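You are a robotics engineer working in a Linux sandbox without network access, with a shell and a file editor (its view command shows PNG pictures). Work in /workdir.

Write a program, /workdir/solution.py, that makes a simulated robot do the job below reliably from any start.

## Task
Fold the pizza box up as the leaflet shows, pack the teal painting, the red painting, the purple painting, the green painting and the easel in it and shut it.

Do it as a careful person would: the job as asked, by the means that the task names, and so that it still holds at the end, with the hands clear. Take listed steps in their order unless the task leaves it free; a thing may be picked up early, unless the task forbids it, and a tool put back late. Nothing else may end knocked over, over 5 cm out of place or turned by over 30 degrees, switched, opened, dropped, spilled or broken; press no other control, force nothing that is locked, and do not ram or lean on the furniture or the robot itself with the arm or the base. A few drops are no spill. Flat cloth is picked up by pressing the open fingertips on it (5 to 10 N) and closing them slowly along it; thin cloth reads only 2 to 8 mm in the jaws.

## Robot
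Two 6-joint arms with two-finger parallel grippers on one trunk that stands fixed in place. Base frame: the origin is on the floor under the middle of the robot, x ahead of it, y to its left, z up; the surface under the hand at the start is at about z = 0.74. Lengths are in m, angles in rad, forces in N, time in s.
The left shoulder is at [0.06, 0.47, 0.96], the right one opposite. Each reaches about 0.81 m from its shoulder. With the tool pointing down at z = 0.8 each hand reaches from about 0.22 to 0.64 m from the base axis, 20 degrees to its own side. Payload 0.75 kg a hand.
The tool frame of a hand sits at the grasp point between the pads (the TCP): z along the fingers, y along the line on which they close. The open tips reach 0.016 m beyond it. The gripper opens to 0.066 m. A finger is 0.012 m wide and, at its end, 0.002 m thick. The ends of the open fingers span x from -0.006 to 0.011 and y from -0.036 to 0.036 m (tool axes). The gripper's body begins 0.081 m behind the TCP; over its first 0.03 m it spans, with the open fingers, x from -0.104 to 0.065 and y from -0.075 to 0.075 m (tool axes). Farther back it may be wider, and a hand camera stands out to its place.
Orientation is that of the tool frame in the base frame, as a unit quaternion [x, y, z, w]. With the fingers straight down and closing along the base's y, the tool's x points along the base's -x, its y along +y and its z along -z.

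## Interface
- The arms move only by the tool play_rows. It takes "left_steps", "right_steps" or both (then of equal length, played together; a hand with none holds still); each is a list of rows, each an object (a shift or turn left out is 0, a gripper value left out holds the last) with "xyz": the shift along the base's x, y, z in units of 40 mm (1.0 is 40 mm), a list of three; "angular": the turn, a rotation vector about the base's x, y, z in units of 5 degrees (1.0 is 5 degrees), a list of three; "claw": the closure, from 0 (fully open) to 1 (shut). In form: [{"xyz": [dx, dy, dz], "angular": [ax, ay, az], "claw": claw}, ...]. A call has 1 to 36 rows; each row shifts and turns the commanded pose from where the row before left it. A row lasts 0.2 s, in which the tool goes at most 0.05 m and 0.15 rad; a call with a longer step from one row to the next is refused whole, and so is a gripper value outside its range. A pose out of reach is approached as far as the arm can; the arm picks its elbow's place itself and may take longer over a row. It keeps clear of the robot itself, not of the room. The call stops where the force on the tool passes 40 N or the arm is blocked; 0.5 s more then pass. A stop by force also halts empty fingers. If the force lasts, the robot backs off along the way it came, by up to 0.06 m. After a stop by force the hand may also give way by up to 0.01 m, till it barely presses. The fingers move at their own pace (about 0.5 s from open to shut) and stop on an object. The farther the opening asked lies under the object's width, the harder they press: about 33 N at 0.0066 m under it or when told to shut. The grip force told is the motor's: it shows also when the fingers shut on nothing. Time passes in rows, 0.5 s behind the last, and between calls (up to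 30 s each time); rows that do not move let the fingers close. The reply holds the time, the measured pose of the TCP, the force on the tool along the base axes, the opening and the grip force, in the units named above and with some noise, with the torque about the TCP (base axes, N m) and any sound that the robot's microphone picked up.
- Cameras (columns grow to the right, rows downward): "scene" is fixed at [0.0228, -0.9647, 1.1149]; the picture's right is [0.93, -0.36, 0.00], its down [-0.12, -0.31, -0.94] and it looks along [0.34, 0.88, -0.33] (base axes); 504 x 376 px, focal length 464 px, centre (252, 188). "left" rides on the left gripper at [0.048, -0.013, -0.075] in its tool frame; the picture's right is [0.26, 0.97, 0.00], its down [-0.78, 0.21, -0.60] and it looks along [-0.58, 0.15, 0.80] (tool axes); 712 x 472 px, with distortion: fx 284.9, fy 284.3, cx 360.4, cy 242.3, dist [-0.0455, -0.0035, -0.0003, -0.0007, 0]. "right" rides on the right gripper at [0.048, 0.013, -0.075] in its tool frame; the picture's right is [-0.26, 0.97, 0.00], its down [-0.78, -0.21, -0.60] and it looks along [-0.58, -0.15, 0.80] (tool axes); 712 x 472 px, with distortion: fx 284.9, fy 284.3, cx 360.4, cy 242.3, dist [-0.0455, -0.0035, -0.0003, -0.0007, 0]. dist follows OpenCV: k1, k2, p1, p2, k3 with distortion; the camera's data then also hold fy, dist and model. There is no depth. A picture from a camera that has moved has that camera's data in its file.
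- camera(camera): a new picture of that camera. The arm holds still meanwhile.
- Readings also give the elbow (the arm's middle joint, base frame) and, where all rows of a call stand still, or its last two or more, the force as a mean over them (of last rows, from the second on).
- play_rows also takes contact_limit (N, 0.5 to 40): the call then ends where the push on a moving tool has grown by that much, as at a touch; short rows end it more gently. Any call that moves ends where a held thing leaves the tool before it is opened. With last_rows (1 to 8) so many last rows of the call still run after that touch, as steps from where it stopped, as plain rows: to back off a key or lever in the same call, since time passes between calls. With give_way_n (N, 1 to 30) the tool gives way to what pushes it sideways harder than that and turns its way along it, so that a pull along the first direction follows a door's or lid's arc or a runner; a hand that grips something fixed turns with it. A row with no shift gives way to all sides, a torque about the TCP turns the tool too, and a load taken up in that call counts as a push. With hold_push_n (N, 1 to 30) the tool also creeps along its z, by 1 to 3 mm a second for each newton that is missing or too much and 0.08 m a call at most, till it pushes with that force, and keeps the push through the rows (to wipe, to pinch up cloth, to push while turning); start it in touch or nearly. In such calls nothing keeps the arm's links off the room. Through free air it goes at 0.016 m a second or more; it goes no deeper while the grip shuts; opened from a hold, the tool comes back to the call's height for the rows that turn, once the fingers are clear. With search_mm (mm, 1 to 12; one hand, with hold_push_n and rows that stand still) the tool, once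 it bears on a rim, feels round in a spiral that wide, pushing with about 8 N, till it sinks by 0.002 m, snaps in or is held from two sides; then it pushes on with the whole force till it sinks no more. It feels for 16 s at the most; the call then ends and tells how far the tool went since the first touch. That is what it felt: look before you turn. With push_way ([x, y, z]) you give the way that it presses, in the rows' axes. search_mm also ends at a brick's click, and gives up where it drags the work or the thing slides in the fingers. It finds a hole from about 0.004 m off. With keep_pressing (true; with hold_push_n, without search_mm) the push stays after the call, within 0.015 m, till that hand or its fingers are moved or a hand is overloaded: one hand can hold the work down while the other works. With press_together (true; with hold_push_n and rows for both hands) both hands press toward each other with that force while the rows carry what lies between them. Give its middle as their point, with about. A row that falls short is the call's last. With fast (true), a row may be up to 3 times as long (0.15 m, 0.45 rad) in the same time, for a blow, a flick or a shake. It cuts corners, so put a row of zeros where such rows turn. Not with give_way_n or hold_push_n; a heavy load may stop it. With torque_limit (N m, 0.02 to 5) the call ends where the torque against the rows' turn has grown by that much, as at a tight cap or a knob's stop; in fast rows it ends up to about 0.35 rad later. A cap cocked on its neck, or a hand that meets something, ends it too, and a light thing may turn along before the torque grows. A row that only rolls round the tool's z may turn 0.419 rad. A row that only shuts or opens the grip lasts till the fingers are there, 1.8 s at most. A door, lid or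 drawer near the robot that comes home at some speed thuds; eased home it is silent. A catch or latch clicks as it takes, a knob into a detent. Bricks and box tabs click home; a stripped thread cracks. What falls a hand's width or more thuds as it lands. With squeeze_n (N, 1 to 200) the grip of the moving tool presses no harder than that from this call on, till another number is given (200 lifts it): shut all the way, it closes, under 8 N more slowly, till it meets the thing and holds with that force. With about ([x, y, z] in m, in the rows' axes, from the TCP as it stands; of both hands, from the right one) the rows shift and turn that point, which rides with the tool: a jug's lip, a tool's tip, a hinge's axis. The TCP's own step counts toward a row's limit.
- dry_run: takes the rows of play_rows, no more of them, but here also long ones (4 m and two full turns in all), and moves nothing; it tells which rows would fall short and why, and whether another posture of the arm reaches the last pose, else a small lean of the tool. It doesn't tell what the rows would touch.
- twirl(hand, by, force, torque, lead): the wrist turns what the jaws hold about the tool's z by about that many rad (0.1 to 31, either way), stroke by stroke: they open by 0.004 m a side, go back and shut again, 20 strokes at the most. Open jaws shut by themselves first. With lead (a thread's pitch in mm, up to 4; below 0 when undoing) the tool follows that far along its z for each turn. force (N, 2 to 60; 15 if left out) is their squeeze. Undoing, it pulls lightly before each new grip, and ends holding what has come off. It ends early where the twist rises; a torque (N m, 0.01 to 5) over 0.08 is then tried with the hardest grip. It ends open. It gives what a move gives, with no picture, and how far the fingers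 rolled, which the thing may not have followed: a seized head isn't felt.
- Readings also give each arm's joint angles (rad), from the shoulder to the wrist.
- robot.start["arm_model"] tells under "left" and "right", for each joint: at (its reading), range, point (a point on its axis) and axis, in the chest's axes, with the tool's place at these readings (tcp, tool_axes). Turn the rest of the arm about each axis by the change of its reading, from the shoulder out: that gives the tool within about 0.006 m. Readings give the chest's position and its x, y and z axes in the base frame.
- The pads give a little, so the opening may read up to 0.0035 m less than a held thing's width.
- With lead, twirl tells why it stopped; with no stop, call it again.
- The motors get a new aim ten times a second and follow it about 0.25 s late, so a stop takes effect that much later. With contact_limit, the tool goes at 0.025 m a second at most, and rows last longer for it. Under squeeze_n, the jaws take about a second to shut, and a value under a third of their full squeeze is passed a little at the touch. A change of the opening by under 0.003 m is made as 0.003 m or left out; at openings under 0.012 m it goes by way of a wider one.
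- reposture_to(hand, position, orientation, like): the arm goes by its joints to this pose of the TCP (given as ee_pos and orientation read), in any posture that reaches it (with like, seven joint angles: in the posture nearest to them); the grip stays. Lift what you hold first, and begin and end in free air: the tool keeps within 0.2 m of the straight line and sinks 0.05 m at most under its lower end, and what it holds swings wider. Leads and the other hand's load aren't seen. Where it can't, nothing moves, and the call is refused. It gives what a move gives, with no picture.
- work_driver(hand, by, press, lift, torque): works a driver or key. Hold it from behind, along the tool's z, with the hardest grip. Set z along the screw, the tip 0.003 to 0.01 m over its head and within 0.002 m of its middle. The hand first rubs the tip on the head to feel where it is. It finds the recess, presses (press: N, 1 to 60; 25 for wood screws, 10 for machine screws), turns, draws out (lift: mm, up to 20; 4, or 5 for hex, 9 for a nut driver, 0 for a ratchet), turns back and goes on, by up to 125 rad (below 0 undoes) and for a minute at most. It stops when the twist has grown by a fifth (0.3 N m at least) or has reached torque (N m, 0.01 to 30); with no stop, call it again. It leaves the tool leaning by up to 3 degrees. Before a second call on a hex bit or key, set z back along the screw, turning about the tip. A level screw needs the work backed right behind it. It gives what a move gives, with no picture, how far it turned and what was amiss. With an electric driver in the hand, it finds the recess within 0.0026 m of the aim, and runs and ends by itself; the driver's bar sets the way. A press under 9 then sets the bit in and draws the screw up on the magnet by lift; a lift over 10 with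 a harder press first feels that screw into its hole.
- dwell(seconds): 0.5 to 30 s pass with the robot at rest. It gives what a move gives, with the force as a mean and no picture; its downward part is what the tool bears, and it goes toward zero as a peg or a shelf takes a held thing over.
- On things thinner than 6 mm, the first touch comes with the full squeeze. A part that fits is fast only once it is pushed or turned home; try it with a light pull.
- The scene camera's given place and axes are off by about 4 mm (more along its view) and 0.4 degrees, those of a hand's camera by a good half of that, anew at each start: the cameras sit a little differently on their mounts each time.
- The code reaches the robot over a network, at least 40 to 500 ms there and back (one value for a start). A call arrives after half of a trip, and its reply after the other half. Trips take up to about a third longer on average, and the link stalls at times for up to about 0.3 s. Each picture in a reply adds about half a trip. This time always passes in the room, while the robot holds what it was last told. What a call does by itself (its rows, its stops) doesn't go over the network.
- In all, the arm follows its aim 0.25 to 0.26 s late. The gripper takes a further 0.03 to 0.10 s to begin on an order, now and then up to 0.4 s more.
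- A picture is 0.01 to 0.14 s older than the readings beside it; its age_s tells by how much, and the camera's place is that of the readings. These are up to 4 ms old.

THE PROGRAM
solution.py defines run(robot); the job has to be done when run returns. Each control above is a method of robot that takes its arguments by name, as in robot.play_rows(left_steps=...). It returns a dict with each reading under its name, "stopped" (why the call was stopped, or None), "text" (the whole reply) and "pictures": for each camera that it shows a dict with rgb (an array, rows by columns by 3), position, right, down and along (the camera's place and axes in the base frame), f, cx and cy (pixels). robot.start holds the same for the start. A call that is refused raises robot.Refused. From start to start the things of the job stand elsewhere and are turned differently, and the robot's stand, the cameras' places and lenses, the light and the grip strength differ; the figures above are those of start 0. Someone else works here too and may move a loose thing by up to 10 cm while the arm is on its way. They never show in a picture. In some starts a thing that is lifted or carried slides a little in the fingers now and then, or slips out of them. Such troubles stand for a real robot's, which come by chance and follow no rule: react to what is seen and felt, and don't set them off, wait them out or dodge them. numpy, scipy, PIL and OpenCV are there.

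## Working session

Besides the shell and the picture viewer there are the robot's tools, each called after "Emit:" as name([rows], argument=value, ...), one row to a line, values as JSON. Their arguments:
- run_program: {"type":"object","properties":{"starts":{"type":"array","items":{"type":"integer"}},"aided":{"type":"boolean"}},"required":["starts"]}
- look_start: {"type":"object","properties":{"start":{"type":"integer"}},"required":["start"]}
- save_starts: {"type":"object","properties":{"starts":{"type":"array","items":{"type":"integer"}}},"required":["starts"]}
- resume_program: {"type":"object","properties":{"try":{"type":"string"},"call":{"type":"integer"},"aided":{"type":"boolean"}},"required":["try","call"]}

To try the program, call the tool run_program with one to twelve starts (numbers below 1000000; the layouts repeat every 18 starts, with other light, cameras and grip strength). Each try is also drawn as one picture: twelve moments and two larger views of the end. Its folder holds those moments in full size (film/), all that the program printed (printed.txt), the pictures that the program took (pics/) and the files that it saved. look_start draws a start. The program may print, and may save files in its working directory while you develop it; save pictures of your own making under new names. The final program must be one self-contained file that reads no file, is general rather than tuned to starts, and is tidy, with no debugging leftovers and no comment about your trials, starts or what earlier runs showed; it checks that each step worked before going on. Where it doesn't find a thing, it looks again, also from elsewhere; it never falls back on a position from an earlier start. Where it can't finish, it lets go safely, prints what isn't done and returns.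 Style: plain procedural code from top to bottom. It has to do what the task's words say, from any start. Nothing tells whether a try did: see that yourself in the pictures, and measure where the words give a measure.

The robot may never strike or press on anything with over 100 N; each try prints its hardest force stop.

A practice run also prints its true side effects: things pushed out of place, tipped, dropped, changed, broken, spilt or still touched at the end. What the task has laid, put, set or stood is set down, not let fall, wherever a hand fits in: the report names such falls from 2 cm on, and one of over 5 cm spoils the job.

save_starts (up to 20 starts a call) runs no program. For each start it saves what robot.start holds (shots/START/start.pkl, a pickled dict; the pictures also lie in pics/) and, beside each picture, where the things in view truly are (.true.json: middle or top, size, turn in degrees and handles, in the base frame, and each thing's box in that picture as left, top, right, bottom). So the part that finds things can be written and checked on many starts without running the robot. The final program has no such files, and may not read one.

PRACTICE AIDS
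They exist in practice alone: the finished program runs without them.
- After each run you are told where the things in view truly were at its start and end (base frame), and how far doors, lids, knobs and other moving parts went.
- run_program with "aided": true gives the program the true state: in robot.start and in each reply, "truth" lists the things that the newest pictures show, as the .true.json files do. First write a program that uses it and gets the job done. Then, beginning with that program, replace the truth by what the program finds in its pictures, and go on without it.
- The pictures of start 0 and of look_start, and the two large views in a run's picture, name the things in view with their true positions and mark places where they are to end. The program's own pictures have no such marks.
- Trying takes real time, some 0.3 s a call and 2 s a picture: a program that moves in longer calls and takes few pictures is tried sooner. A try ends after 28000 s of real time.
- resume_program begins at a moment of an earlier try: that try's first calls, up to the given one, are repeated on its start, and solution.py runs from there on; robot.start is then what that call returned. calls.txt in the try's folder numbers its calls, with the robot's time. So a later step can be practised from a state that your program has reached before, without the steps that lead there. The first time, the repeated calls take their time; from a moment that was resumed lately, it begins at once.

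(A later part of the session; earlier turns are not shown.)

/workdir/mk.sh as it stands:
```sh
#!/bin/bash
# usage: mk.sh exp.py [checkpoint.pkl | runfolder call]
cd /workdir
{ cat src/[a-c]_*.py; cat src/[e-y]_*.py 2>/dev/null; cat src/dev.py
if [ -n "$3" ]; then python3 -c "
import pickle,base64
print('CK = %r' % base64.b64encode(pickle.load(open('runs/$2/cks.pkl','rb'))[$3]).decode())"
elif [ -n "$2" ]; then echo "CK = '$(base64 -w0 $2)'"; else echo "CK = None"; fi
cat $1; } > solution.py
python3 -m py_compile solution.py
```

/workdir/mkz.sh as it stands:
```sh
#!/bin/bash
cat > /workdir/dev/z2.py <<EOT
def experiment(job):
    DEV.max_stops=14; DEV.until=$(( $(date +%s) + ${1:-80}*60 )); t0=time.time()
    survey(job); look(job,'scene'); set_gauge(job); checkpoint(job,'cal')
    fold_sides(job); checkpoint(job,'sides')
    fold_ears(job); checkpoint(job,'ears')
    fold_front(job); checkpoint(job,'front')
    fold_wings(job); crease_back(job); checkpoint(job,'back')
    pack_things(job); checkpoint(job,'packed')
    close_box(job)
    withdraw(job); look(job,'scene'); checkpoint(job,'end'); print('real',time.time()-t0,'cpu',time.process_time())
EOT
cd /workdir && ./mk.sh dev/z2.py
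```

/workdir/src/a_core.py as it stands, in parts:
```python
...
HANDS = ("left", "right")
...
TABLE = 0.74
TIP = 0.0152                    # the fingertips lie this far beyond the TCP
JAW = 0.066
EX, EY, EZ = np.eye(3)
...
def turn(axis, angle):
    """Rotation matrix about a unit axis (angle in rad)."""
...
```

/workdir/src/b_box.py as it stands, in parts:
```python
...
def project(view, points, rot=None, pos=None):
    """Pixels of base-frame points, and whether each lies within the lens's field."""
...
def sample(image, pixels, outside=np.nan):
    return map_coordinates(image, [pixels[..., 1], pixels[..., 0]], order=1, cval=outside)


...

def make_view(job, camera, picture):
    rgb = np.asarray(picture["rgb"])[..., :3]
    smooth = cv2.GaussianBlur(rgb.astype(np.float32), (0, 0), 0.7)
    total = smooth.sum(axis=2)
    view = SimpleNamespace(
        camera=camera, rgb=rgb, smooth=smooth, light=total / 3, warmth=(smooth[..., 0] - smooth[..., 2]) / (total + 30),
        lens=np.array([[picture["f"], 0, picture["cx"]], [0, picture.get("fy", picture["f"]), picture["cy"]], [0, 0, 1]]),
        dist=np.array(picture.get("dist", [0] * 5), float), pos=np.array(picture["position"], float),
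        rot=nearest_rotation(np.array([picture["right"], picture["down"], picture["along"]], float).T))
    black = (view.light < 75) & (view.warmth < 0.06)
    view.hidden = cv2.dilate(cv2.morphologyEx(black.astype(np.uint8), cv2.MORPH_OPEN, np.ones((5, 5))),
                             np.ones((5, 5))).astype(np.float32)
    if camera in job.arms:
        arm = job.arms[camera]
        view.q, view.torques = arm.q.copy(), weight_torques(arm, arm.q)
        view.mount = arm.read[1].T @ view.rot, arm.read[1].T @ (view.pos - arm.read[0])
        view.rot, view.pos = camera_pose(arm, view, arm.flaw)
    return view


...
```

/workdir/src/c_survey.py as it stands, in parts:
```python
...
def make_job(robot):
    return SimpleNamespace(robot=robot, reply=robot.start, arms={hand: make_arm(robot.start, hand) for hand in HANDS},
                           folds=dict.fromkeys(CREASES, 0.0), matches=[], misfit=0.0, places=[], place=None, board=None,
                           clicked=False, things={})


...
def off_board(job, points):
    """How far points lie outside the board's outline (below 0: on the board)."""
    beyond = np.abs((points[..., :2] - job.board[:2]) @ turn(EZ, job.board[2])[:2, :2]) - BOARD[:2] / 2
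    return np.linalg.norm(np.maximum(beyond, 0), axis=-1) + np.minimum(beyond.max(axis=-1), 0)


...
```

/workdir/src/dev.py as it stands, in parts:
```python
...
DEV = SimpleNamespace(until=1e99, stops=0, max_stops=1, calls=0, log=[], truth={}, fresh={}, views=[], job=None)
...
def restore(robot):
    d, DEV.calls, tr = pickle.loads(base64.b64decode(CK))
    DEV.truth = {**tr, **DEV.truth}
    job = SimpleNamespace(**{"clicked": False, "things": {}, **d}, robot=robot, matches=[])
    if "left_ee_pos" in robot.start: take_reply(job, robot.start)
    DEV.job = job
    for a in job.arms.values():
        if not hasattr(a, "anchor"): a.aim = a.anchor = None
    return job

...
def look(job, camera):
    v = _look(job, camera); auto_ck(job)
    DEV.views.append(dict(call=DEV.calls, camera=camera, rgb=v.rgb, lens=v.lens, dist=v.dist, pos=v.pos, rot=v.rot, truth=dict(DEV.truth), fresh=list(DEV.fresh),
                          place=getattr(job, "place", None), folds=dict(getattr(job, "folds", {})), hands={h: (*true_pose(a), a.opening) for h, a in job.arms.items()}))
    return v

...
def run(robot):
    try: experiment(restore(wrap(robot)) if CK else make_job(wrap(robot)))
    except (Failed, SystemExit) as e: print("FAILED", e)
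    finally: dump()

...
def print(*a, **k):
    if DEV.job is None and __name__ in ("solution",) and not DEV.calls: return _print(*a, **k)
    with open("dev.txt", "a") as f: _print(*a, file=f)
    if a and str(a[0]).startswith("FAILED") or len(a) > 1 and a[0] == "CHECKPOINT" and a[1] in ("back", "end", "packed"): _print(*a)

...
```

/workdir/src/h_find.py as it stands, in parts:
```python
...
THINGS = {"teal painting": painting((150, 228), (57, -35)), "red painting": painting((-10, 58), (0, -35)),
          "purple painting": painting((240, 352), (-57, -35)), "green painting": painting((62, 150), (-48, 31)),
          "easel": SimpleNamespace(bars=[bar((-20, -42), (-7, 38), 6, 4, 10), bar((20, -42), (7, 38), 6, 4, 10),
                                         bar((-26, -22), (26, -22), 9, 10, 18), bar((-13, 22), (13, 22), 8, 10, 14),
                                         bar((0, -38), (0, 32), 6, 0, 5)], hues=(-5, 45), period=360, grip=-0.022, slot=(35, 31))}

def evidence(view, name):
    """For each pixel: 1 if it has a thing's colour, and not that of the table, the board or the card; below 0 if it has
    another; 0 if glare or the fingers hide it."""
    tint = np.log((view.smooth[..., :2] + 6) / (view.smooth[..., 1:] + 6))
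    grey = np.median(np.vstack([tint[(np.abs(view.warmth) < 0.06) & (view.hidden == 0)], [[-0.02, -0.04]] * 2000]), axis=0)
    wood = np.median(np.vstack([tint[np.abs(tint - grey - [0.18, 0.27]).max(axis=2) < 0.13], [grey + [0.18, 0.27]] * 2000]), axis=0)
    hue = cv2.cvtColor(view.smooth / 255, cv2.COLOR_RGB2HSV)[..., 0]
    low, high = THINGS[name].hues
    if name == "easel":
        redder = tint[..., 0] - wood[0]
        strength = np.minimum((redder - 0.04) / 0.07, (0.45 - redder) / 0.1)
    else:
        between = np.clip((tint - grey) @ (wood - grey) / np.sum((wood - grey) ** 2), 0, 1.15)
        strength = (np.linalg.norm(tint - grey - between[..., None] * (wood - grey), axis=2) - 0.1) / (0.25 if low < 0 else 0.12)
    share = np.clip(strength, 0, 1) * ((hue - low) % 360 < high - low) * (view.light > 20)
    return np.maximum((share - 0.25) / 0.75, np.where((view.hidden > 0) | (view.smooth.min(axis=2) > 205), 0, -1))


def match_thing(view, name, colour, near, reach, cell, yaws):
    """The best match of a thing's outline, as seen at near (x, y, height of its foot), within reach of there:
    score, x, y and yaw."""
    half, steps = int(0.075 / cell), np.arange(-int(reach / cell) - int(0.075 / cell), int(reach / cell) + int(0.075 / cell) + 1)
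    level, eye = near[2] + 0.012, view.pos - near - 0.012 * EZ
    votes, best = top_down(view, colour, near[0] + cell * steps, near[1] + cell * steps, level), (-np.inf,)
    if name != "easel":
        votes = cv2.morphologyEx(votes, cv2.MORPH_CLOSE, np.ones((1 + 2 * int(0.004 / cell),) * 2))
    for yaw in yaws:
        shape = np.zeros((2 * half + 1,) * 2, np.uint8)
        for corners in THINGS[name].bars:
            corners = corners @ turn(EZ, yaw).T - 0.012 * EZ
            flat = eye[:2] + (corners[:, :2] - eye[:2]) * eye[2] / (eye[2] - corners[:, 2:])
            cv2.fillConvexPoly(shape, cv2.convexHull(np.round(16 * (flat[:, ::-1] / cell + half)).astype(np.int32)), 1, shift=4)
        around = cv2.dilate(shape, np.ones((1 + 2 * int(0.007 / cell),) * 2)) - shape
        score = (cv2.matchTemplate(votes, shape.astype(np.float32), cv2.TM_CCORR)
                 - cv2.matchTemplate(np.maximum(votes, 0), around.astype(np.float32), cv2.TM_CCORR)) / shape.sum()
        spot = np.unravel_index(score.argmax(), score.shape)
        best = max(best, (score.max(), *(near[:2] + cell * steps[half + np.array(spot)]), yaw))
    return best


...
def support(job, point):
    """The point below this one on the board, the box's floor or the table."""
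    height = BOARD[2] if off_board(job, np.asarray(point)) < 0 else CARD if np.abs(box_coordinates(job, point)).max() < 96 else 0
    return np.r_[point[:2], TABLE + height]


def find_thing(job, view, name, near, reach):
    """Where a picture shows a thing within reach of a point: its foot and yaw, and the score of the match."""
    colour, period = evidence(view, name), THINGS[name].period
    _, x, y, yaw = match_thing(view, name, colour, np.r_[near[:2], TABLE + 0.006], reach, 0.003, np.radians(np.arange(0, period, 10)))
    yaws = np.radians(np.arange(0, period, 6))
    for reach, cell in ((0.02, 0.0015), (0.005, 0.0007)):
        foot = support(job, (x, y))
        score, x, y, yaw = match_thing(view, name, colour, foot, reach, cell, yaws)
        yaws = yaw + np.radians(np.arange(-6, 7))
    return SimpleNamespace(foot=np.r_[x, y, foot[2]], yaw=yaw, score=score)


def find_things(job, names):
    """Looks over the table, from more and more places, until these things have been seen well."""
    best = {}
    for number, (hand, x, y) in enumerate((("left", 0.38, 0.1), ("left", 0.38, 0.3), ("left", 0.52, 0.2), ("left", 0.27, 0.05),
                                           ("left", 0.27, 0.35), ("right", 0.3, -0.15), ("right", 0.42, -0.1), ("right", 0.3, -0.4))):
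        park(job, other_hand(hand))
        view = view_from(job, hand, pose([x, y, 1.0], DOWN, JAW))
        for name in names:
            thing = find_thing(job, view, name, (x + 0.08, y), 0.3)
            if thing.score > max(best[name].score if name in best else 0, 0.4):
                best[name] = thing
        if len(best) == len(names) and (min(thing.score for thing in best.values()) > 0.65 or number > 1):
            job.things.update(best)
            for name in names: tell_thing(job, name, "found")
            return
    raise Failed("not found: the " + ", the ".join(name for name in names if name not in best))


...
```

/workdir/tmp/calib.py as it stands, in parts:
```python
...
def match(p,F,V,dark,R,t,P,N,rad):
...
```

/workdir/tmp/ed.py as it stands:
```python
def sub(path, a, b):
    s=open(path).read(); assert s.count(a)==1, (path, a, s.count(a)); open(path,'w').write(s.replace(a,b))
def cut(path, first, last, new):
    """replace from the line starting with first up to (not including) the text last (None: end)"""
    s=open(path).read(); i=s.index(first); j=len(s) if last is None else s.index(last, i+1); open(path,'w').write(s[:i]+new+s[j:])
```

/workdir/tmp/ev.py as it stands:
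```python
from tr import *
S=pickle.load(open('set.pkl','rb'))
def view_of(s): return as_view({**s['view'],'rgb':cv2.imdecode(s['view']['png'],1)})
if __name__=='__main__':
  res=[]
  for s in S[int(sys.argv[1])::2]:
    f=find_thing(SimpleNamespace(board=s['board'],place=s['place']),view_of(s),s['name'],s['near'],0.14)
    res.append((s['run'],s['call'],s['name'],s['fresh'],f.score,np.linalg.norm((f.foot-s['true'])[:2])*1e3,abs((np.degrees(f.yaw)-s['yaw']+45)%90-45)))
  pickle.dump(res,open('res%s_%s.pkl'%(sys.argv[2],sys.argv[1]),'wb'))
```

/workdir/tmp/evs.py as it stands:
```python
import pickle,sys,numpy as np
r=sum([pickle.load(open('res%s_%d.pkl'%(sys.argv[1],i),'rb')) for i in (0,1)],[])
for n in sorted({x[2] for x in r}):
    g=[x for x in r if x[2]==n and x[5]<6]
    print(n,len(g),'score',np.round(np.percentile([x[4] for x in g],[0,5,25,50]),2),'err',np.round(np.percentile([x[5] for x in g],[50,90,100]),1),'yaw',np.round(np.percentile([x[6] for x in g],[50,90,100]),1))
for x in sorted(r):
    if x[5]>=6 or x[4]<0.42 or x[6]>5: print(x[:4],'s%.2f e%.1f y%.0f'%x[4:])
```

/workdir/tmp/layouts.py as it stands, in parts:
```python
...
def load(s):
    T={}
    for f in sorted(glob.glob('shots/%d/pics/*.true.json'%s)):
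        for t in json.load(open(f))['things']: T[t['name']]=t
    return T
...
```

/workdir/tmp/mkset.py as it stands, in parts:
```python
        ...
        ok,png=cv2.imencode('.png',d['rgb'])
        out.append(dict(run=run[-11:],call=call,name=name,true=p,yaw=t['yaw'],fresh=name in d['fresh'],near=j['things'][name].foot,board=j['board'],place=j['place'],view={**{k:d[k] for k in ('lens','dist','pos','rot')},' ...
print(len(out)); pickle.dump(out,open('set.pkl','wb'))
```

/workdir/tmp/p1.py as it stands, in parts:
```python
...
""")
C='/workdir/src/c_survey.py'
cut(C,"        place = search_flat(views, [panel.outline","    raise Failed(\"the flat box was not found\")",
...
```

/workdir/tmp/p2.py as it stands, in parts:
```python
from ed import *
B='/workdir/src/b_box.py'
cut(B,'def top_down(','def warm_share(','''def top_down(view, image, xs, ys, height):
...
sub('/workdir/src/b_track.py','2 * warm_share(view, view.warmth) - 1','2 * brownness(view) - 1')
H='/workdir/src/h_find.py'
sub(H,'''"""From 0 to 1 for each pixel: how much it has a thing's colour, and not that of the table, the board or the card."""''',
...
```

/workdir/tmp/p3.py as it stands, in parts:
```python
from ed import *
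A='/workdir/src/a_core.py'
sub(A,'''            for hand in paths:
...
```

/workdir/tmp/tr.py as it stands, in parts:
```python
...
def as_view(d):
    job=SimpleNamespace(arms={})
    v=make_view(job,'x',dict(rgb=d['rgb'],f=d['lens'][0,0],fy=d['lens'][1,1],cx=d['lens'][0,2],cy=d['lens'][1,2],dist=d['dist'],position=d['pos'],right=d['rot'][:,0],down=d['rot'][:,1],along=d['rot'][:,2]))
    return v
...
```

View /workdir/tmp/a.png

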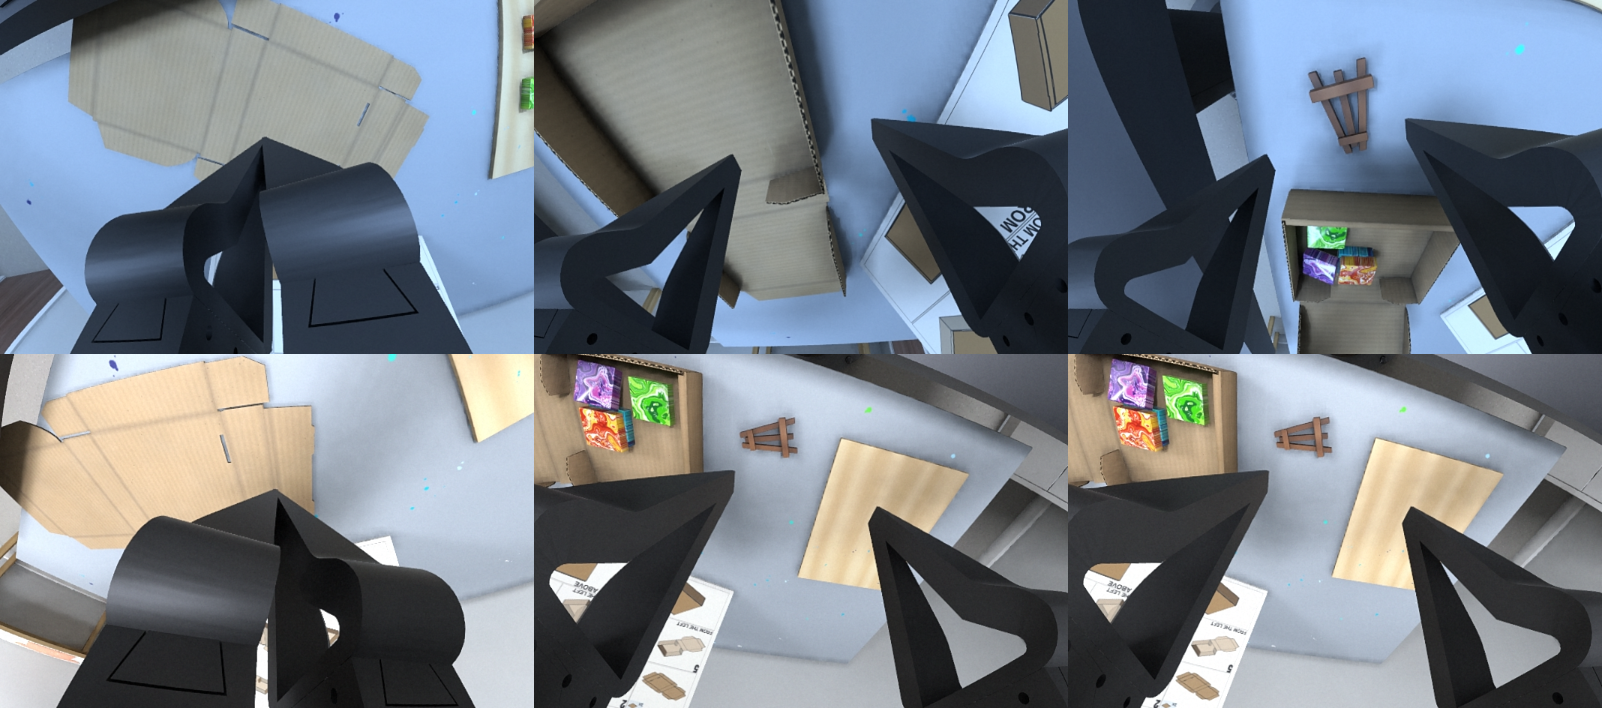

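```bash
cd /workdir && cat tmp/ed.py && cd tmp && python3 - <<'EOF'
from ed import *
sub('/workdir/src/b_box.py','''def make_view(job, camera, picture):
    rgb = np.asarray(picture["rgb"])[..., :3]
    smooth = cv2.GaussianBlur(rgb.astype(np.float32), (0, 0), 0.7)
''','''def white_balance(rgb):
    """The gains that take a camera's colour cast away, from a picture that shows much of the grey table."""
    pixels = cv2.blur(rgb, (5, 5))[::4, ::4].reshape(-1, 3) + 1.0
    pixels = pixels[(pixels.mean(axis=1) > 0.8 * np.median(pixels)) & (pixels.max(axis=1) < 254)]
    warmth = np.log(pixels[:, 0] / pixels[:, 2])
    grey = np.median(pixels[np.abs(warmth - np.percentile(warmth, 25)) < 0.1], axis=0)
    return (TABLE_TINT * grey.mean() / grey).astype(np.float32)


def make_view(job, camera, picture):
    rgb = np.ascontiguousarray(np.asarray(picture["rgb"])[..., :3])
    if camera not in job.gains:
        job.gains[camera] = white_balance(rgb)
    smooth = cv2.GaussianBlur(rgb.astype(np.float32), (0, 0), 0.7) * job.gains[camera]
''')
sub('/workdir/src/a_core.py','TIP = 0.0152 ','TABLE_TINT = np.array([0.975, 0.99, 1.035])\nTIP = 0.0152 ')
sub('/workdir/src/c_survey.py','clicked=False, things={})','clicked=False, things={}, gains={})')
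sub('/workdir/src/dev.py','"things": {}, **d}','"things": {}, "gains": dict.fromkeys(("left","right","scene"), np.ones(3,np.float32)), **d}')
sub('/workdir/src/dev.py','dict(call=DEV.calls, camera=camera,','dict(call=DEV.calls, gains=job.gains[camera], camera=camera,')
sub('tr.py',"job=SimpleNamespace(arms={})","job=SimpleNamespace(arms={},gains={'x':d.get('gains',np.ones(3,np.float32))})")
sub('mkset.py',"    last=0\n","    last=0; gains={c:white_balance(next(d for d in views.values() if d['camera']==c)['rgb']) for c in HANDS if run[-11:-8]!='092' and '092_' not in run}\n")
sub('mkset.py',"'png':png}","'png':png,'gains':d.get('gains',gains.get(d['camera'],np.ones(3,np.float32)))}")
EOF
cd /workdir && ./mkz.sh && cd tmp && python3 mkset.py && cat > ea.py <<'EOF'
from ev import *
tiles=[]
rows=[]
for s in S:
    if s['name']!='easel' or not s['fresh']: continue
    v=view_of(s); R=turn(EZ,np.radians(s['yaw']))
    job=SimpleNamespace(board=s['board'],place=s['place'])
    f=find_thing(job,v,'easel',s['near'],0.14)
    if np.linalg.norm((f.foot-s['true'])[:2])>0.008: print('bad',s['run'],s['call'],f.score); continue
    R=turn(EZ,f.yaw)
    pts=np.vstack([np.linspace((-17,-15,10),(-10,15,10),8),np.linspace((17,-15,10),(10,15,10),8),np.linspace((-22,-22,18),(22,-22,18),8)])/1000@R.T+f.foot
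    bg=np.vstack([np.linspace((-35,0,0),(-28,30,0),8),np.linspace((35,0,0),(28,30,0),8)])/1000@R.T+f.foot
    def col(p):
        px,seen=project(v,p); seen&=sample(v.hidden,px,1)==0
        return np.stack([sample(v.smooth[...,c],px[seen]) for c in range(3)],1)
    a=col(pts);b=col(bg)
    if len(a)<5 or len(b)<3: continue
    ti=lambda c: np.log((c[:,:2]+6)/(c[:,1:]+6))
    rows.append((round((f.foot[2]-TABLE)*1e3),'%s %d s%.2f h%.0f'%(s['run'][-10:],s['call'],f.score,(v.pos[2]-TABLE)*1e3),np.percentile(ti(a)[:,0],[15,50]),np.median(ti(a)[:,1]),np.median(a),np.median(ti(b),0),np.median(b)))
for r in sorted(rows,key=lambda r:r[0])[::3]: print(r[0],r[1],'easel rg %.2f %.2f gb %.2f L%.0f'%(*r[2],r[3],r[4]),'bg %.2f %.2f L%.0f'%(*r[5],r[6]))
EOF
python3 ea.py
```

```text
def sub(path, a, b):
    s=open(path).read(); assert s.count(a)==1, (path, a, s.count(a)); open(path,'w').write(s.replace(a,b))
def cut(path, first, last, new):
    """replace from the line starting with first up to (not including) the text last (None: end)"""
    s=open(path).read(); i=s.index(first); j=len(s) if last is None else s.index(last, i+1); open(path,'w').write(s[:i]+new+s[j:])
803
bad 095_start44 850 0.5064703992687579
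0 94_start18 862 s0.59 h196 easel rg 0.31 0.33 gb 0.23 L74 bg -0.02 -0.04 L141
0 94_start20 980 s0.58 h125 easel rg 0.26 0.33 gb 0.22 L89 bg -0.02 -0.05 L127
0 94_start26 205 s0.71 h197 easel rg 0.30 0.33 gb 0.23 L84 bg -0.02 -0.04 L151
0 94_start34 807 s0.74 h129 easel rg 0.33 0.36 gb 0.27 L81 bg -0.02 -0.05 L116
0 95_start22 804 s0.56 h196 easel rg 0.30 0.33 gb 0.22 L95 bg -0.02 -0.05 L177
0 95_start27 803 s0.48 h124 easel rg 0.24 0.32 gb 0.22 L78 bg -0.03 -0.05 L122
0 95_start35 870 s0.52 h195 easel rg 0.29 0.31 gb 0.18 L92 bg -0.02 -0.05 L165
0 95_start35 909 s0.51 h197 easel rg 0.29 0.31 gb 0.19 L93 bg -0.02 -0.05 L168
0 95_start35 948 s0.52 h196 easel rg 0.29 0.31 gb 0.19 L91 bg -0.02 -0.05 L163
0 95_start35 987 s0.53 h194 easel rg 0.29 0.31 gb 0.19 L93 bg -0.02 -0.05 L167
0 95_start35 1026 s0.53 h197 easel rg 0.30 0.31 gb 0.19 L103 bg -0.02 -0.05 L184
0 95_start41 842 s0.60 h198 easel rg 0.28 0.31 gb 0.18 L69 bg -0.02 -0.05 L130
0 95_start41 859 s0.32 h127 easel rg 0.21 0.28 gb 0.19 L62 bg -0.02 -0.05 L113
0 95_start41 887 s0.57 h197 easel rg 0.28 0.30 gb 0.19 L76 bg -0.02 -0.05 L144
0 95_start41 904 s0.29 h128 easel rg 0.22 0.29 gb 0.18 L60 bg -0.02 -0.05 L115
0 95_start41 932 s0.57 h197 easel rg 0.28 0.30 gb 0.19 L75 bg -0.02 -0.05 L141
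0 95_start50 815 s0.52 h198 easel rg 0.29 0.31 gb 0.20 L84 bg -0.02 -0.05 L159
0 95_start50 832 s0.25 h126 easel rg 0.22 0.31 gb 0.20 L77 bg -0.02 -0.05 L130
0 95_start50 860 s0.48 h196 easel rg 0.29 0.30 gb 0.19 L91 bg -0.02 -0.05 L167
0 95_start50 877 s0.27 h128 easel rg 0.23 0.31 gb 0.20 L73 bg -0.02 -0.04 L127
0 95_start50 905 s0.50 h196 easel rg 0.29 0.31 gb 0.19 L86 bg -0.02 -0.04 L159
0 95_start50 922 s0.26 h127 easel rg 0.23 0.31 gb 0.20 L68 bg -0.01 -0.04 L119
0 95_start50 950 s0.49 h198 easel rg 0.28 0.30 gb 0.19 L86 bg -0.02 -0.05 L161
0 95_start50 967 s0.22 h127 easel rg 0.21 0.31 gb 0.19 L77 bg -0.02 -0.04 L138
0 95_start50 995 s0.49 h198 easel rg 0.29 0.30 gb 0.19 L86 bg -0.02 -0.05 L159
0 95_start50 1012 s0.27 h125 easel rg 0.23 0.31 gb 0.20 L75 bg -0.02 -0.04 L124
0 95_start50 1040 s0.50 h198 easel rg 0.29 0.31 gb 0.19 L85 bg -0.02 -0.04 L158
0 95_start50 1057 s0.24 h126 easel rg 0.21 0.30 gb 0.20 L73 bg -0.02 -0.04 L128
0 95_start50 1085 s0.50 h197 easel rg 0.28 0.31 gb 0.20 L81 bg -0.02 -0.05 L152
0 95_start50 1102 s0.25 h127 easel rg 0.24 0.30 gb 0.20 L70 bg -0.02 -0.04 L126
0 95_start50 1130 s0.49 h197 easel rg 0.29 0.31 gb 0.20 L89 bg -0.02 -0.05 L165
0 95_start50 1147 s0.25 h127 easel rg 0.22 0.31 gb 0.19 L75 bg -0.02 -0.05 L132
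0 95_start50 1175 s0.48 h196 easel rg 0.29 0.30 gb 0.19 L91 bg -0.02 -0.04 L166
0 95_start50 1192 s0.25 h124 easel rg 0.22 0.31 gb 0.19 L76 bg -0.02 -0.04 L130
0 95_start50 1220 s0.48 h197 easel rg 0.28 0.31 gb 0.19 L89 bg -0.02 -0.05 L164
0 95_start50 1237 s0.25 h125 easel rg 0.21 0.31 gb 0.20 L73 bg -0.02 -0.04 L126
0 95_start50 1265 s0.51 h198 easel rg 0.28 0.30 gb 0.20 L83 bg -0.02 -0.04 L154
0 95_start52 766 s0.74 h128 easel rg 0.34 0.35 gb 0.26 L67 bg -0.03 -0.05 L102
3 94_start21 904 s0.35 h345 easel rg 0.32 0.33 gb 0.22 L78 bg 0.19 0.25 L128
3 94_start26 224 s0.76 h288 easel rg 0.33 0.35 gb 0.27 L82 bg 0.18 0.24 L114
3 94_start31 211 s0.80 h289 easel rg 0.33 0.36 gb 0.25 L72 bg 0.18 0.24 L111
3 95_start22 822 s0.80 h287 easel rg 0.34 0.35 gb 0.25 L81 bg 0.19 0.23 L108
3 95_start44 871 s0.53 h348 easel rg 0.30 0.33 gb 0.20 L79 bg 0.19 0.24 L125
3 95_start52 782 s0.77 h290 easel rg 0.32 0.34 gb 0.23 L78 bg 0.18 0.24 L106
9 94_start20 963 s0.49 h203 easel rg 0.20 0.26 gb 0.15 L86 bg 0.15 0.22 L178
9 94_start21 869 s0.80 h135 easel rg 0.26 0.31 gb 0.21 L61 bg 0.15 0.24 L161
9 94_start24 762 s0.79 h204 easel rg 0.32 0.33 gb 0.20 L90 bg 0.15 0.21 L179
9 94_start24 779 s0.79 h131 easel rg 0.26 0.32 gb 0.22 L81 bg 0.16 0.26 L142
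9 94_start26 191 s0.73 h203 easel rg 0.23 0.29 gb 0.17 L93 bg 0.13 0.20 L192
9 94_start28 187 s0.84 h135 easel rg 0.30 0.31 gb 0.17 L69 bg 0.16 0.22 L171
9 94_start29 774 s0.81 h203 easel rg 0.32 0.33 gb 0.23 L91 bg 0.16 0.25 L178
9 94_start29 790 s0.81 h136 easel rg 0.28 0.34 gb 0.23 L79 bg 0.16 0.26 L150
9 94_start34 789 s0.64 h154 easel rg 0.35 0.36 gb 0.30 L63 bg 0.16 0.27 L144
9 95_start19 788 s0.82 h137 easel rg 0.29 0.31 gb 0.20 L100 bg 0.15 0.23 L209
9 95_start27 784 s0.84 h193 easel rg 0.35 0.36 gb 0.26 L64 bg 0.17 0.27 L154
9 95_start35 829 s0.84 h135 easel rg 0.35 0.36 gb 0.26 L78 bg 0.17 0.27 L143
9 95_start44 833 s0.72 h202 easel rg 0.26 0.30 gb 0.18 L100 bg 0.13 0.22 L200
9 95_start46 761 s0.82 h136 easel rg 0.28 0.30 gb 0.17 L66 bg 0.15 0.22 L165
9 95_start49 851 s0.62 h193 easel rg 0.26 0.33 gb 0.22 L81 bg 0.17 0.27 L142
9 95_start50 802 s0.86 h97 easel rg 0.35 0.36 gb 0.29 L44 bg 0.20 0.29 L106
```

```bash
cd /workdir/tmp && python3 - <<'EOF'
from ed import *
cut('/workdir/src/h_find.py','def evidence(','def match_thing','''def evidence(view, name, on_table=False):
    """For each pixel: 1 if it has a thing's colour, and not that of the table, the board or the card; below 0 if it has
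    another; 0 if glare or the fingers hide it. On the bare table, any brown counts for the easel."""
    tint = np.log((view.smooth[..., :2] + 6) / (view.smooth[..., 1:] + 6))
    grey = np.median(np.vstack([tint[(np.abs(view.warmth) < 0.06) & (view.hidden == 0)], [[-0.02, -0.04]] * 2000]), axis=0)
    woody = (np.abs(tint - grey - [0.19, 0.28]) < [0.07, 0.08]).all(axis=2)
    wood = np.median(np.vstack([tint[woody], [grey + [0.19, 0.28]] * 5000]), axis=0)
    hue = cv2.cvtColor(view.smooth / 255, cv2.COLOR_RGB2HSV)[..., 0]
    low, high = THINGS[name].hues
    if name == "easel":
        redder = tint[..., 0] - wood[0]
        strength = np.minimum((redder + (0.04 if on_table else -0.04)) / 0.07, (0.45 - redder) / 0.1)
    else:
        between = np.clip((tint - grey) @ (wood - grey) / np.sum((wood - grey) ** 2), 0, 1.15)
        strength = (np.linalg.norm(tint - grey - between[..., None] * (wood - grey), axis=2) - 0.1) / (0.25 if low < 0 else 0.12)
    glare = (view.smooth.min(axis=2) > 205) | ((view.rgb.max(axis=2) > 250) & (view.smooth.min(axis=2) > 170))
    share = np.clip(strength, 0, 1) * ((hue - low) % 360 < high - low) * (view.light > 20) * ~glare
    return np.maximum((share - 0.25) / 0.75, np.where((view.hidden > 0) | glare, 0, -1))


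''')
cut('/workdir/src/h_find.py','def find_thing(','def find_things','''def find_thing(job, view, name, near, reach):
    """Where a picture shows a thing within reach of a point: its foot and yaw, and the score of the match."""
    period = THINGS[name].period
    _, x, y, yaw = match_thing(view, name, evidence(view, name), np.r_[near[:2], TABLE + 0.006], reach, 0.003,
                               np.radians(np.arange(0, period, 10)))
    colour = evidence(view, name, support(job, (x, y))[2] == TABLE and off_board(job, np.array([x, y])) > 0.04)
    yaws = np.radians(np.arange(0, period, 6))
    for reach, cell in ((0.02, 0.0015), (0.005, 0.0007)):
        foot = support(job, (x, y))
        score, x, y, yaw = match_thing(view, name, colour, foot, reach, cell, yaws)
        yaws = yaw + np.radians(np.arange(-6, 7))
    return SimpleNamespace(foot=np.r_[x, y, foot[2]], yaw=yaw, score=score)


''')
EOF
cd /workdir && ./mkz.sh && cd tmp && export OMP_NUM_THREADS=1 && time (python3 ev.py 0 c & python3 ev.py 1 c; wait) && python3 evs.py c
```

```text
easel 180 score [0.35 0.53 0.73 0.78] err [2.3 3.6 5.8] yaw [1. 1. 3.]
green painting 108 score [0.77 0.83 0.94 0.96] err [1.2 2.4 5. ] yaw [0. 1. 2.]
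purple painting 152 score [0.32 0.86 0.91 0.95] err [1.2 2.5 4.6] yaw [1. 2. 4.]
red painting 163 score [0.24 0.74 0.81 0.85] err [1.4 2.7 5.8] yaw [1. 2. 6.]
teal painting 189 score [0.28 0.86 0.91 0.93] err [1.6 3.2 5.2] yaw [1. 2. 4.]
('094_start18', 675, 'teal painting', True) s0.28 e1.4 y2
('094_start20', 776, 'teal painting', True) s0.39 e1.1 y0
('094_start20', 827, 'red painting', True) s0.73 e0.8 y6
('094_start20', 894, 'purple painting', True) s0.36 e1.3 y2
('094_start21', 747, 'red painting', True) s0.37 e1.4 y1
('094_start21', 904, 'easel', True) s0.35 e1.9 y0
('094_start24', 665, 'red painting', True) s0.24 e1.2 y3
('094_start29', 685, 'red painting', True) s0.16 e148.7 y13
('095_start33', 698, 'red painting', True) s0.00 e79.9 y20
('095_start35', 639, 'teal painting', True) s0.00 e185.8 y17
('095_start35', 652, 'teal painting', True) s0.01 e127.6 y21
('095_start35', 665, 'teal painting', True) s0.00 e187.7 y25
('095_start35', 670, 'teal painting', True) s0.53 e6.7 y11
('095_start35', 678, 'teal painting', True) s0.01 e127.0 y19
('095_start35', 683, 'teal painting', True) s0.00 e123.5 y5
('095_start35', 720, 'red painting', True) s0.80 e6.9 y1
('095_start35', 758, 'purple painting', True) s0.32 e1.1 y4
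('095_start35', 784, 'red painting', True) s0.85 e6.2 y1
('095_start44', 848, 'easel', True) s0.40 e5.8 y1
('095_start44', 850, 'easel', True) s0.50 e9.6 y4
real	2m52.653s
user	5m7.845s
sys	0m25.847s
```

```bash
cd /workdir/tmp && cat > sv.py <<'EOF'
from ev import *
want=[tuple(a.split(':')) for a in sys.argv[1:]]
tiles=[]
for r,c,n in want:
    s=next(s for s in S if s['run'].endswith(r) and s['call']==int(c) and s['name'].startswith(n))
    v=view_of(s); im=np.clip(v.smooth[...,::-1],0,255).astype(np.uint8).copy()
    px,_=project(v,s['true'][None]+[0,0,0.012]); cv2.circle(im,tuple(px[0].astype(int)),4,(255,0,255),2)
    e=np.clip(evidence(v,s['name'])*190+64,0,255).astype(np.uint8)
    im=np.vstack([cv2.resize(im,(445,295)),cv2.resize(np.repeat(e[...,None],3,2),(445,295))]); cv2.putText(im,r+' '+c,(5,20),0,0.6,(0,255,255),2)
    tiles.append(im)
while len(tiles)%4: tiles.append(tiles[0]*0)
cv2.imwrite('a.png',np.vstack([np.hstack(tiles[i:i+4]) for i in range(0,len(tiles),4)]))
EOF
python3 sv.py start18:675:teal start24:665:red start21:904:easel start44:848:easel start44:850:easel start35:758:purple start20:894:purple start29:685:red
```

```text
(no output)
```

View /workdir/tmp/a.png

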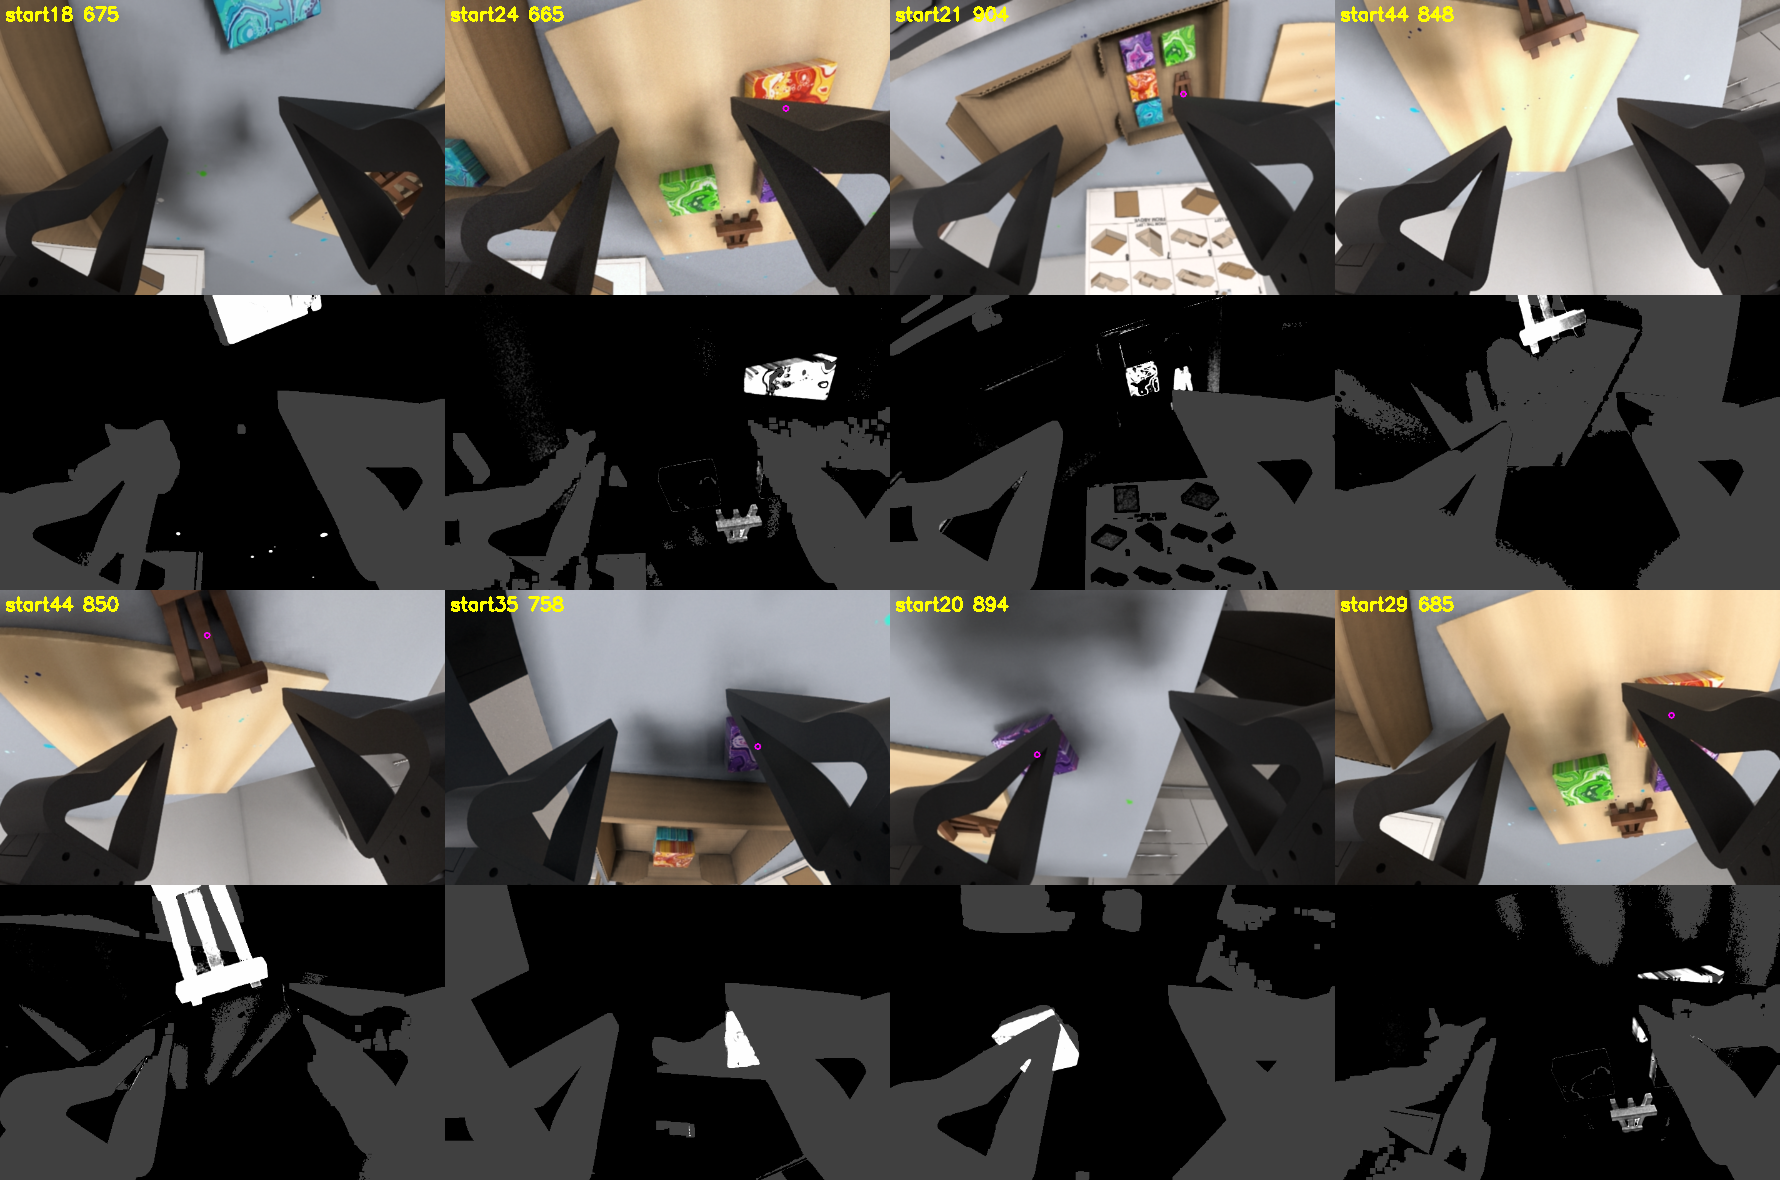

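```bash
cd /workdir && ls runs/095_start33 runs/095_start33/film | head -40; awk '/CHECKPOINT back/{f=1} f' runs/095_start33/dev.txt | cut -c1-200 | head -50; sed -n '684,700p' runs/095_start33/calls.txt | cut -c1-260; python3 - <<'EOF'
import pickle,numpy as np
np.set_printoptions(suppress=True,precision=4,linewidth=200)
for c,n,r,a in pickle.load(open('/workdir/runs/095_start33/log.pkl','rb')):
    if 686<=c<=696: print(c,n,r['time_s'],np.array(r['left_ee_pos']),np.array(r['left_ft_force']),r['left_opening'],r['left_finger_force'],r['stopped'])
EOF
```

```text
runs/095_start33:
calls.txt
cks.pkl
dev.txt
film
film.png
log.pkl
pics
printed.txt
solution.py
views.pkl

runs/095_start33/film:
00_0s.png
01_57s.png
02_104s.png
03_155s.png
04_253s.png
05_402s.png
06_626s.png
07_819s.png
08_1012s.png
09_1184s.png
10_1457s.png
11_1762s.png
CHECKPOINT back call 631 t 1590 349 -179 y1 t0 | s90,90 fe90,90 be85,85 F89,94,86 w96,94,49 L34,6
636 found teal  [508.7  78.2 749. ] y8 s0.90 box [166.6 256.2] err [ 2.  -0.8  0. ] y0 tilt 0
636 found red p [598.8  90.3 749. ] y5 s0.69 box [257. 266.] err [ 3. -1.  0.] y-4 tilt 0
636 found purpl [496.  173.5 749. ] y7 s0.92 box [156.3 351.8] err [ 2.5 -0.6  0. ] y0 tilt 0
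636 found green [586.  185.5 749. ] y10 s0.95 box [246.6 361.5] err [2.4 0.1 0. ] y0 tilt 0
636 found easel [529. 273. 749.] y8 s0.78 box [191.8 450.4] err [ 3.8 -0.9  0. ] y0 tilt 0
-- teal painting left (90, 0) [305.   5. 740.] -160.0
638 seen teal  [507.2  79.7 749. ] y7 s0.91 box [165.2 257.7] err [0.5 0.7 0. ] y-1 tilt 0
640 seen teal  [507.2  79.  749. ] y7 s0.90 box [165.1 257. ] err [ 0.5 -0.   0. ] y-1 tilt 0
646 grip left tip [506.   79.8 750.5] op 49.1 F [-5.   4.3  2. ] t 1619
650 down left tip [305.7   5.8 745.7] op 49.1 F [-1.   2.2  3.2] t 1632
-- teal painting right (90, 0) [ 406.5 -215.6  743. ] -88.55084085218073
656 seen teal  [305.7   5.  740. ] y-159 s0.96 box [-38.2 188.1] err [-0.4  0.4  0. ] y-1 tilt 0
658 seen teal  [305.7   5.  740. ] y-158 s0.96 box [-38.2 188.1] err [-0.4  0.4  0. ] y0 tilt 0
663 grip right tip [306.5   5.9 746.5] op 49.5 F [-3.6 -7.6  3.8] t 1656
666 down right tip [ 405.6 -216.1  749.6] op 49.5 F [-0.2 -1.1  6.7] t 1666
671 locate 349 -183 y1 err [-0.7  0.   0.5] n121 s0.90 d0.6 
672 seen teal  [ 408.8 -217.8  743. ] y-90 s0.93 box [ 59.4 -36.6] err [ 1.3 -1.6  0. ] y-2 tilt 0
-- red painting left (0, 33) [305.   5. 740.] -90.0
675 seen red p [595.8  90.3 749. ] y10 s0.59 box [253.7 267. ] err [-0. -1.  0.] y1 tilt 0
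677 seen red p [538.  109.8 749. ] y13 s0.52 box [196.4 287.9] err [-2. -1.  0.] y1 tilt 0
-- red painting left (90, 0) [305.   5. 740.] -160.0
680 seen red p [540.3 109.8 749. ] y13 s0.90 box [198.7 287.8] err [ 0.3 -1.   0. ] y1 tilt 0
682 seen red p [540.3 109.8 749. ] y14 s0.89 box [198.7 287.8] err [ 0.3 -1.   0. ] y2 tilt 0
688 grip left tip [540.8 111.3 752.6] op 49.5 F [-3.5  2.8  4.5] t 1700
692 down left tip [304.9   6.1 745.8] op 49.5 F [-1.4  2.7  3.2] t 1713
  TXT 693 heard: thud
-- red painting right (90, 0) [ 349.3 -217.6  743. ] -88.63376268694935
not seen red painting 0.004616756750754133
FAILED not found: the red painting
684 1693.8 s play_rows
685 1694.9 s play_rows
686 1695.9 s play_rows
687 1697.5 s play_rows
688 1700.2 s play_rows
689 1708.0 s play_rows
690 1710.4 s play_rows
691 1711.4 s play_rows
692 1713.0 s play_rows
693 1714.4 s play_rows
694 1715.8 s play_rows
695 1717.1 s play_rows
696 1722.1 s play_rows
697 1727.2 s play_rows
698 1727.2 s camera
699 1728.4 s play_rows
700 1733.5 s play_rows
686 play_rows 1695.9 [0.5382 0.1235 0.7895] [-1.9  0.9 -4.2] 0.066 0.0 None
687 play_rows 1697.5 [0.5381 0.1247 0.7693] [ 1.5 -0.7  3.1] 0.066 0.0 None
688 play_rows 1700.2 [0.5378 0.1249 0.7681] [-3.5  2.8  4.5] 0.0495 18.3 None
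689 play_rows 1708.0 [0.3274 0.0223 0.8066] [  5.9 -10.3  -4.2] 0.0495 19.0 None
690 play_rows 1710.4 [0.3069 0.0121 0.7806] [-1.   1.   2.8] 0.0495 17.7 None
691 play_rows 1711.4 [0.3072 0.0126 0.7802] [ 3.8 -6.6 -6.4] 0.0495 18.2 None
692 play_rows 1713.0 [0.3073 0.0131 0.7618] [-1.4  2.7  3.2] 0.0495 18.6 None
693 play_rows 1714.4 [0.3069 0.0136 0.7611] [-0.5  1.5  1.9] 0.0585 0.1 None
694 play_rows 1715.8 [0.3076 0.0116 0.786 ] [ 1.4 -2.6 -5.6] 0.0585 0.1 None
695 play_rows 1717.1 [0.3074 0.0128 0.8067] [ 1.1 -3.1 -6. ] 0.0585 0.0 None
696 play_rows 1722.1 [0.3222 0.4255 1.0178] [ 7.7 -1.5  1.4] 0.0585 0.0 None
```

```bash
cd /workdir && grep -h " down \| grip " runs/09[45]_*/dev.txt | awk '{print}' | cut -c1-110 | grep -n "down" | awk '{printf "%s\n",$0}' | sed 's/  */ /g' | awk 'NR%4==0' | head -60
```

```text
9:738 down left tip [304.7 6.7 746.4] op 49.6 F [-2.4 6.3 5.8] t 1777
17:817 down left tip [306.1 5.1 746.9] op 49.2 F [ 0.7 -1.2 7.6] t 1924
25:784 down left tip [304.8 5.2 746.2] op 49.7 F [-3.5 5.7 5. ] t 1950
33:886 down left tip [304.8 3.8 745.4] op 49.3 F [-4.4 8.3 3.2] t 2157
41:972 down left tip [297.4 24.3 746.4] op 51.1 F [-3.2 5.8 2.9] t 2327
49:739 down left tip [259.5 5.1 744.9] op 49.1 F [-2.3 3.8 2.9] t 1995
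57:815 down right tip [ 289.9 -208.3 747.9] op 49.5 F [2.4 1.8 3. ] t 2164
65:892 down right tip [ 405.3 -138.4 749.9] op 51.2 F [-2.3 -2.5 2.9] t 2312
73:725 down right tip [ 290.8 -217.4 748.5] op 49.4 F [-1. -0.1 6.8] t 2067
81:708 down left tip [304.5 -7.6 745.2] op 49.5 F [-2.5 4. 4.5] t 1794
89:785 down right tip [ 293.7 -220.4 750.8] op 49.5 F [0.4 1.3 2.8] t 1941
97:59 down left tip [304.4 4.5 749.4] op 49.9 F [-0.9 2.9 11.8] t 127
105:129 down left tip [305.7 4.1 746.6] op 49.5 F [-2.5 1.6 4.7] t 259
113:199 down left tip [297.3 25.2 745.3] op 51.1 F [ 1. -1.9 2.4] t 388
121:95 down right tip [ 400.3 -351.3 748.6] op 49.0 F [3.7 0.6 3.6] t 221
129:173 down right tip [ 332.9 -305.1 748.8] op 49.2 F [2.1 0.3 3.1] t 377
137:704 down right tip [ 350.8 -220. 750.2] op 49.4 F [0.8 0.6 3.8] t 1737
145:782 down left tip [357.2 25.9 755. ] op 51.2 F [-0.8 -0.3 2.3] t 1869
153:100 down left tip [259.1 4.1 745.3] op 49.0 F [0.4 0.7 3. ] t 224
161:179 down right tip [ 295.9 -302.8 748.7] op 49.3 F [-0.1 1.2 2.9] t 388
169:683 down left tip [305.6 4.2 746.1] op 49.3 F [-2.4 5.9 3.2] t 1965
177:761 down left tip [304.7 5.8 745.6] op 49.3 F [0.6 0.4 3.2] t 2130
185:660 down left tip [303.8 6.8 746. ] op 49.6 F [-7. 12.6 6.4] t 1636
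193:724 down left tip [304.8 5.6 745.7] op 49.4 F [-2.2 3.9 7.2] t 1764
201:794 down left tip [297.1 25.5 745.5] op 51.2 F [-2. 3.9 2.6] t 1896
209:675 down left tip [305. 5.4 747.3] op 49.8 F [-5.3 9.2 2.9] t 1672
217:758 down left tip [306.4 4. 747.1] op 49.3 F [-1.8 4.6 3.2] t 1824
225:651 down left tip [303.1 7.9 745.4] op 49.4 F [-4. 7.9 4.7] t 1642
233:722 down left tip [304.7 4.4 746.4] op 49.1 F [ 0.7 -2. 2.5] t 1786
241:795 down left tip [298.1 26.5 745.4] op 51.1 F [-2.2 7.2 2.7] t 1927
249:692 down left tip [304.9 6.1 745.8] op 49.5 F [-1.4 2.7 3.2] t 1713
257:750 down left tip [304.9 4.1 745.9] op 49.5 F [-5.5 9.5 2.9] t 1887
265:838 down left tip [296.9 27.3 745.6] op 51.2 F [ 0.5 -1.9 2.7] t 2058
273:712 down left tip [305.2 4.8 746.7] op 49.5 F [ 1.6 -1.3 2.5] t 1770
281:792 down left tip [305.9 5.1 745.8] op 49.3 F [-3.4 7.8 3.9] t 1934
289:693 down left tip [305.7 3.9 746.5] op 49.2 F [-5.2 8. 3.5] t 1951
297:765 down left tip [305.1 6.5 745.2] op 49.2 F [-0.3 1.4 3.1] t 2110
306:859 down right tip [ 408.9 -152.2 749.2] op 47.0 F [-3.3 -5.7 6.7] t 2312
314:694 down left tip [335. 19.7 754.6] op 49.5 F [-0.5 0.2 3.4] t 1878
322:769 down left tip [327. 40.8 756.4] op 51.0 F [ 0.9 -2.6 3.3] t 2035
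330:763 down left tip [259.6 5.1 746.2] op 49.1 F [-1.1 1.5 3.6] t 2123
338:838 down right tip [ 303.3 -154.4 748.7] op 49.3 F [0.4 2.1 2.3] t 2278
346:689 down left tip [306.4 4.9 745.4] op 49.5 F [ 1.5 -2.5 2.7] t 1672
354:769 down left tip [305.4 6. 746. ] op 49.5 F [ 1. -0.9 3.7] t 1824
362:627 down right tip [ 408.6 -219.7 749. ] op 49.6 F [-6.1 -4.1 3.6] t 1855
370:699 down right tip [ 293.6 -221.1 747.4] op 49.1 F [0.4 1. 2.9] t 2026
378:772 down right tip [ 362.3 -154. 748.9] op 51.0 F [1.3 1.3 3. ] t 2196
```

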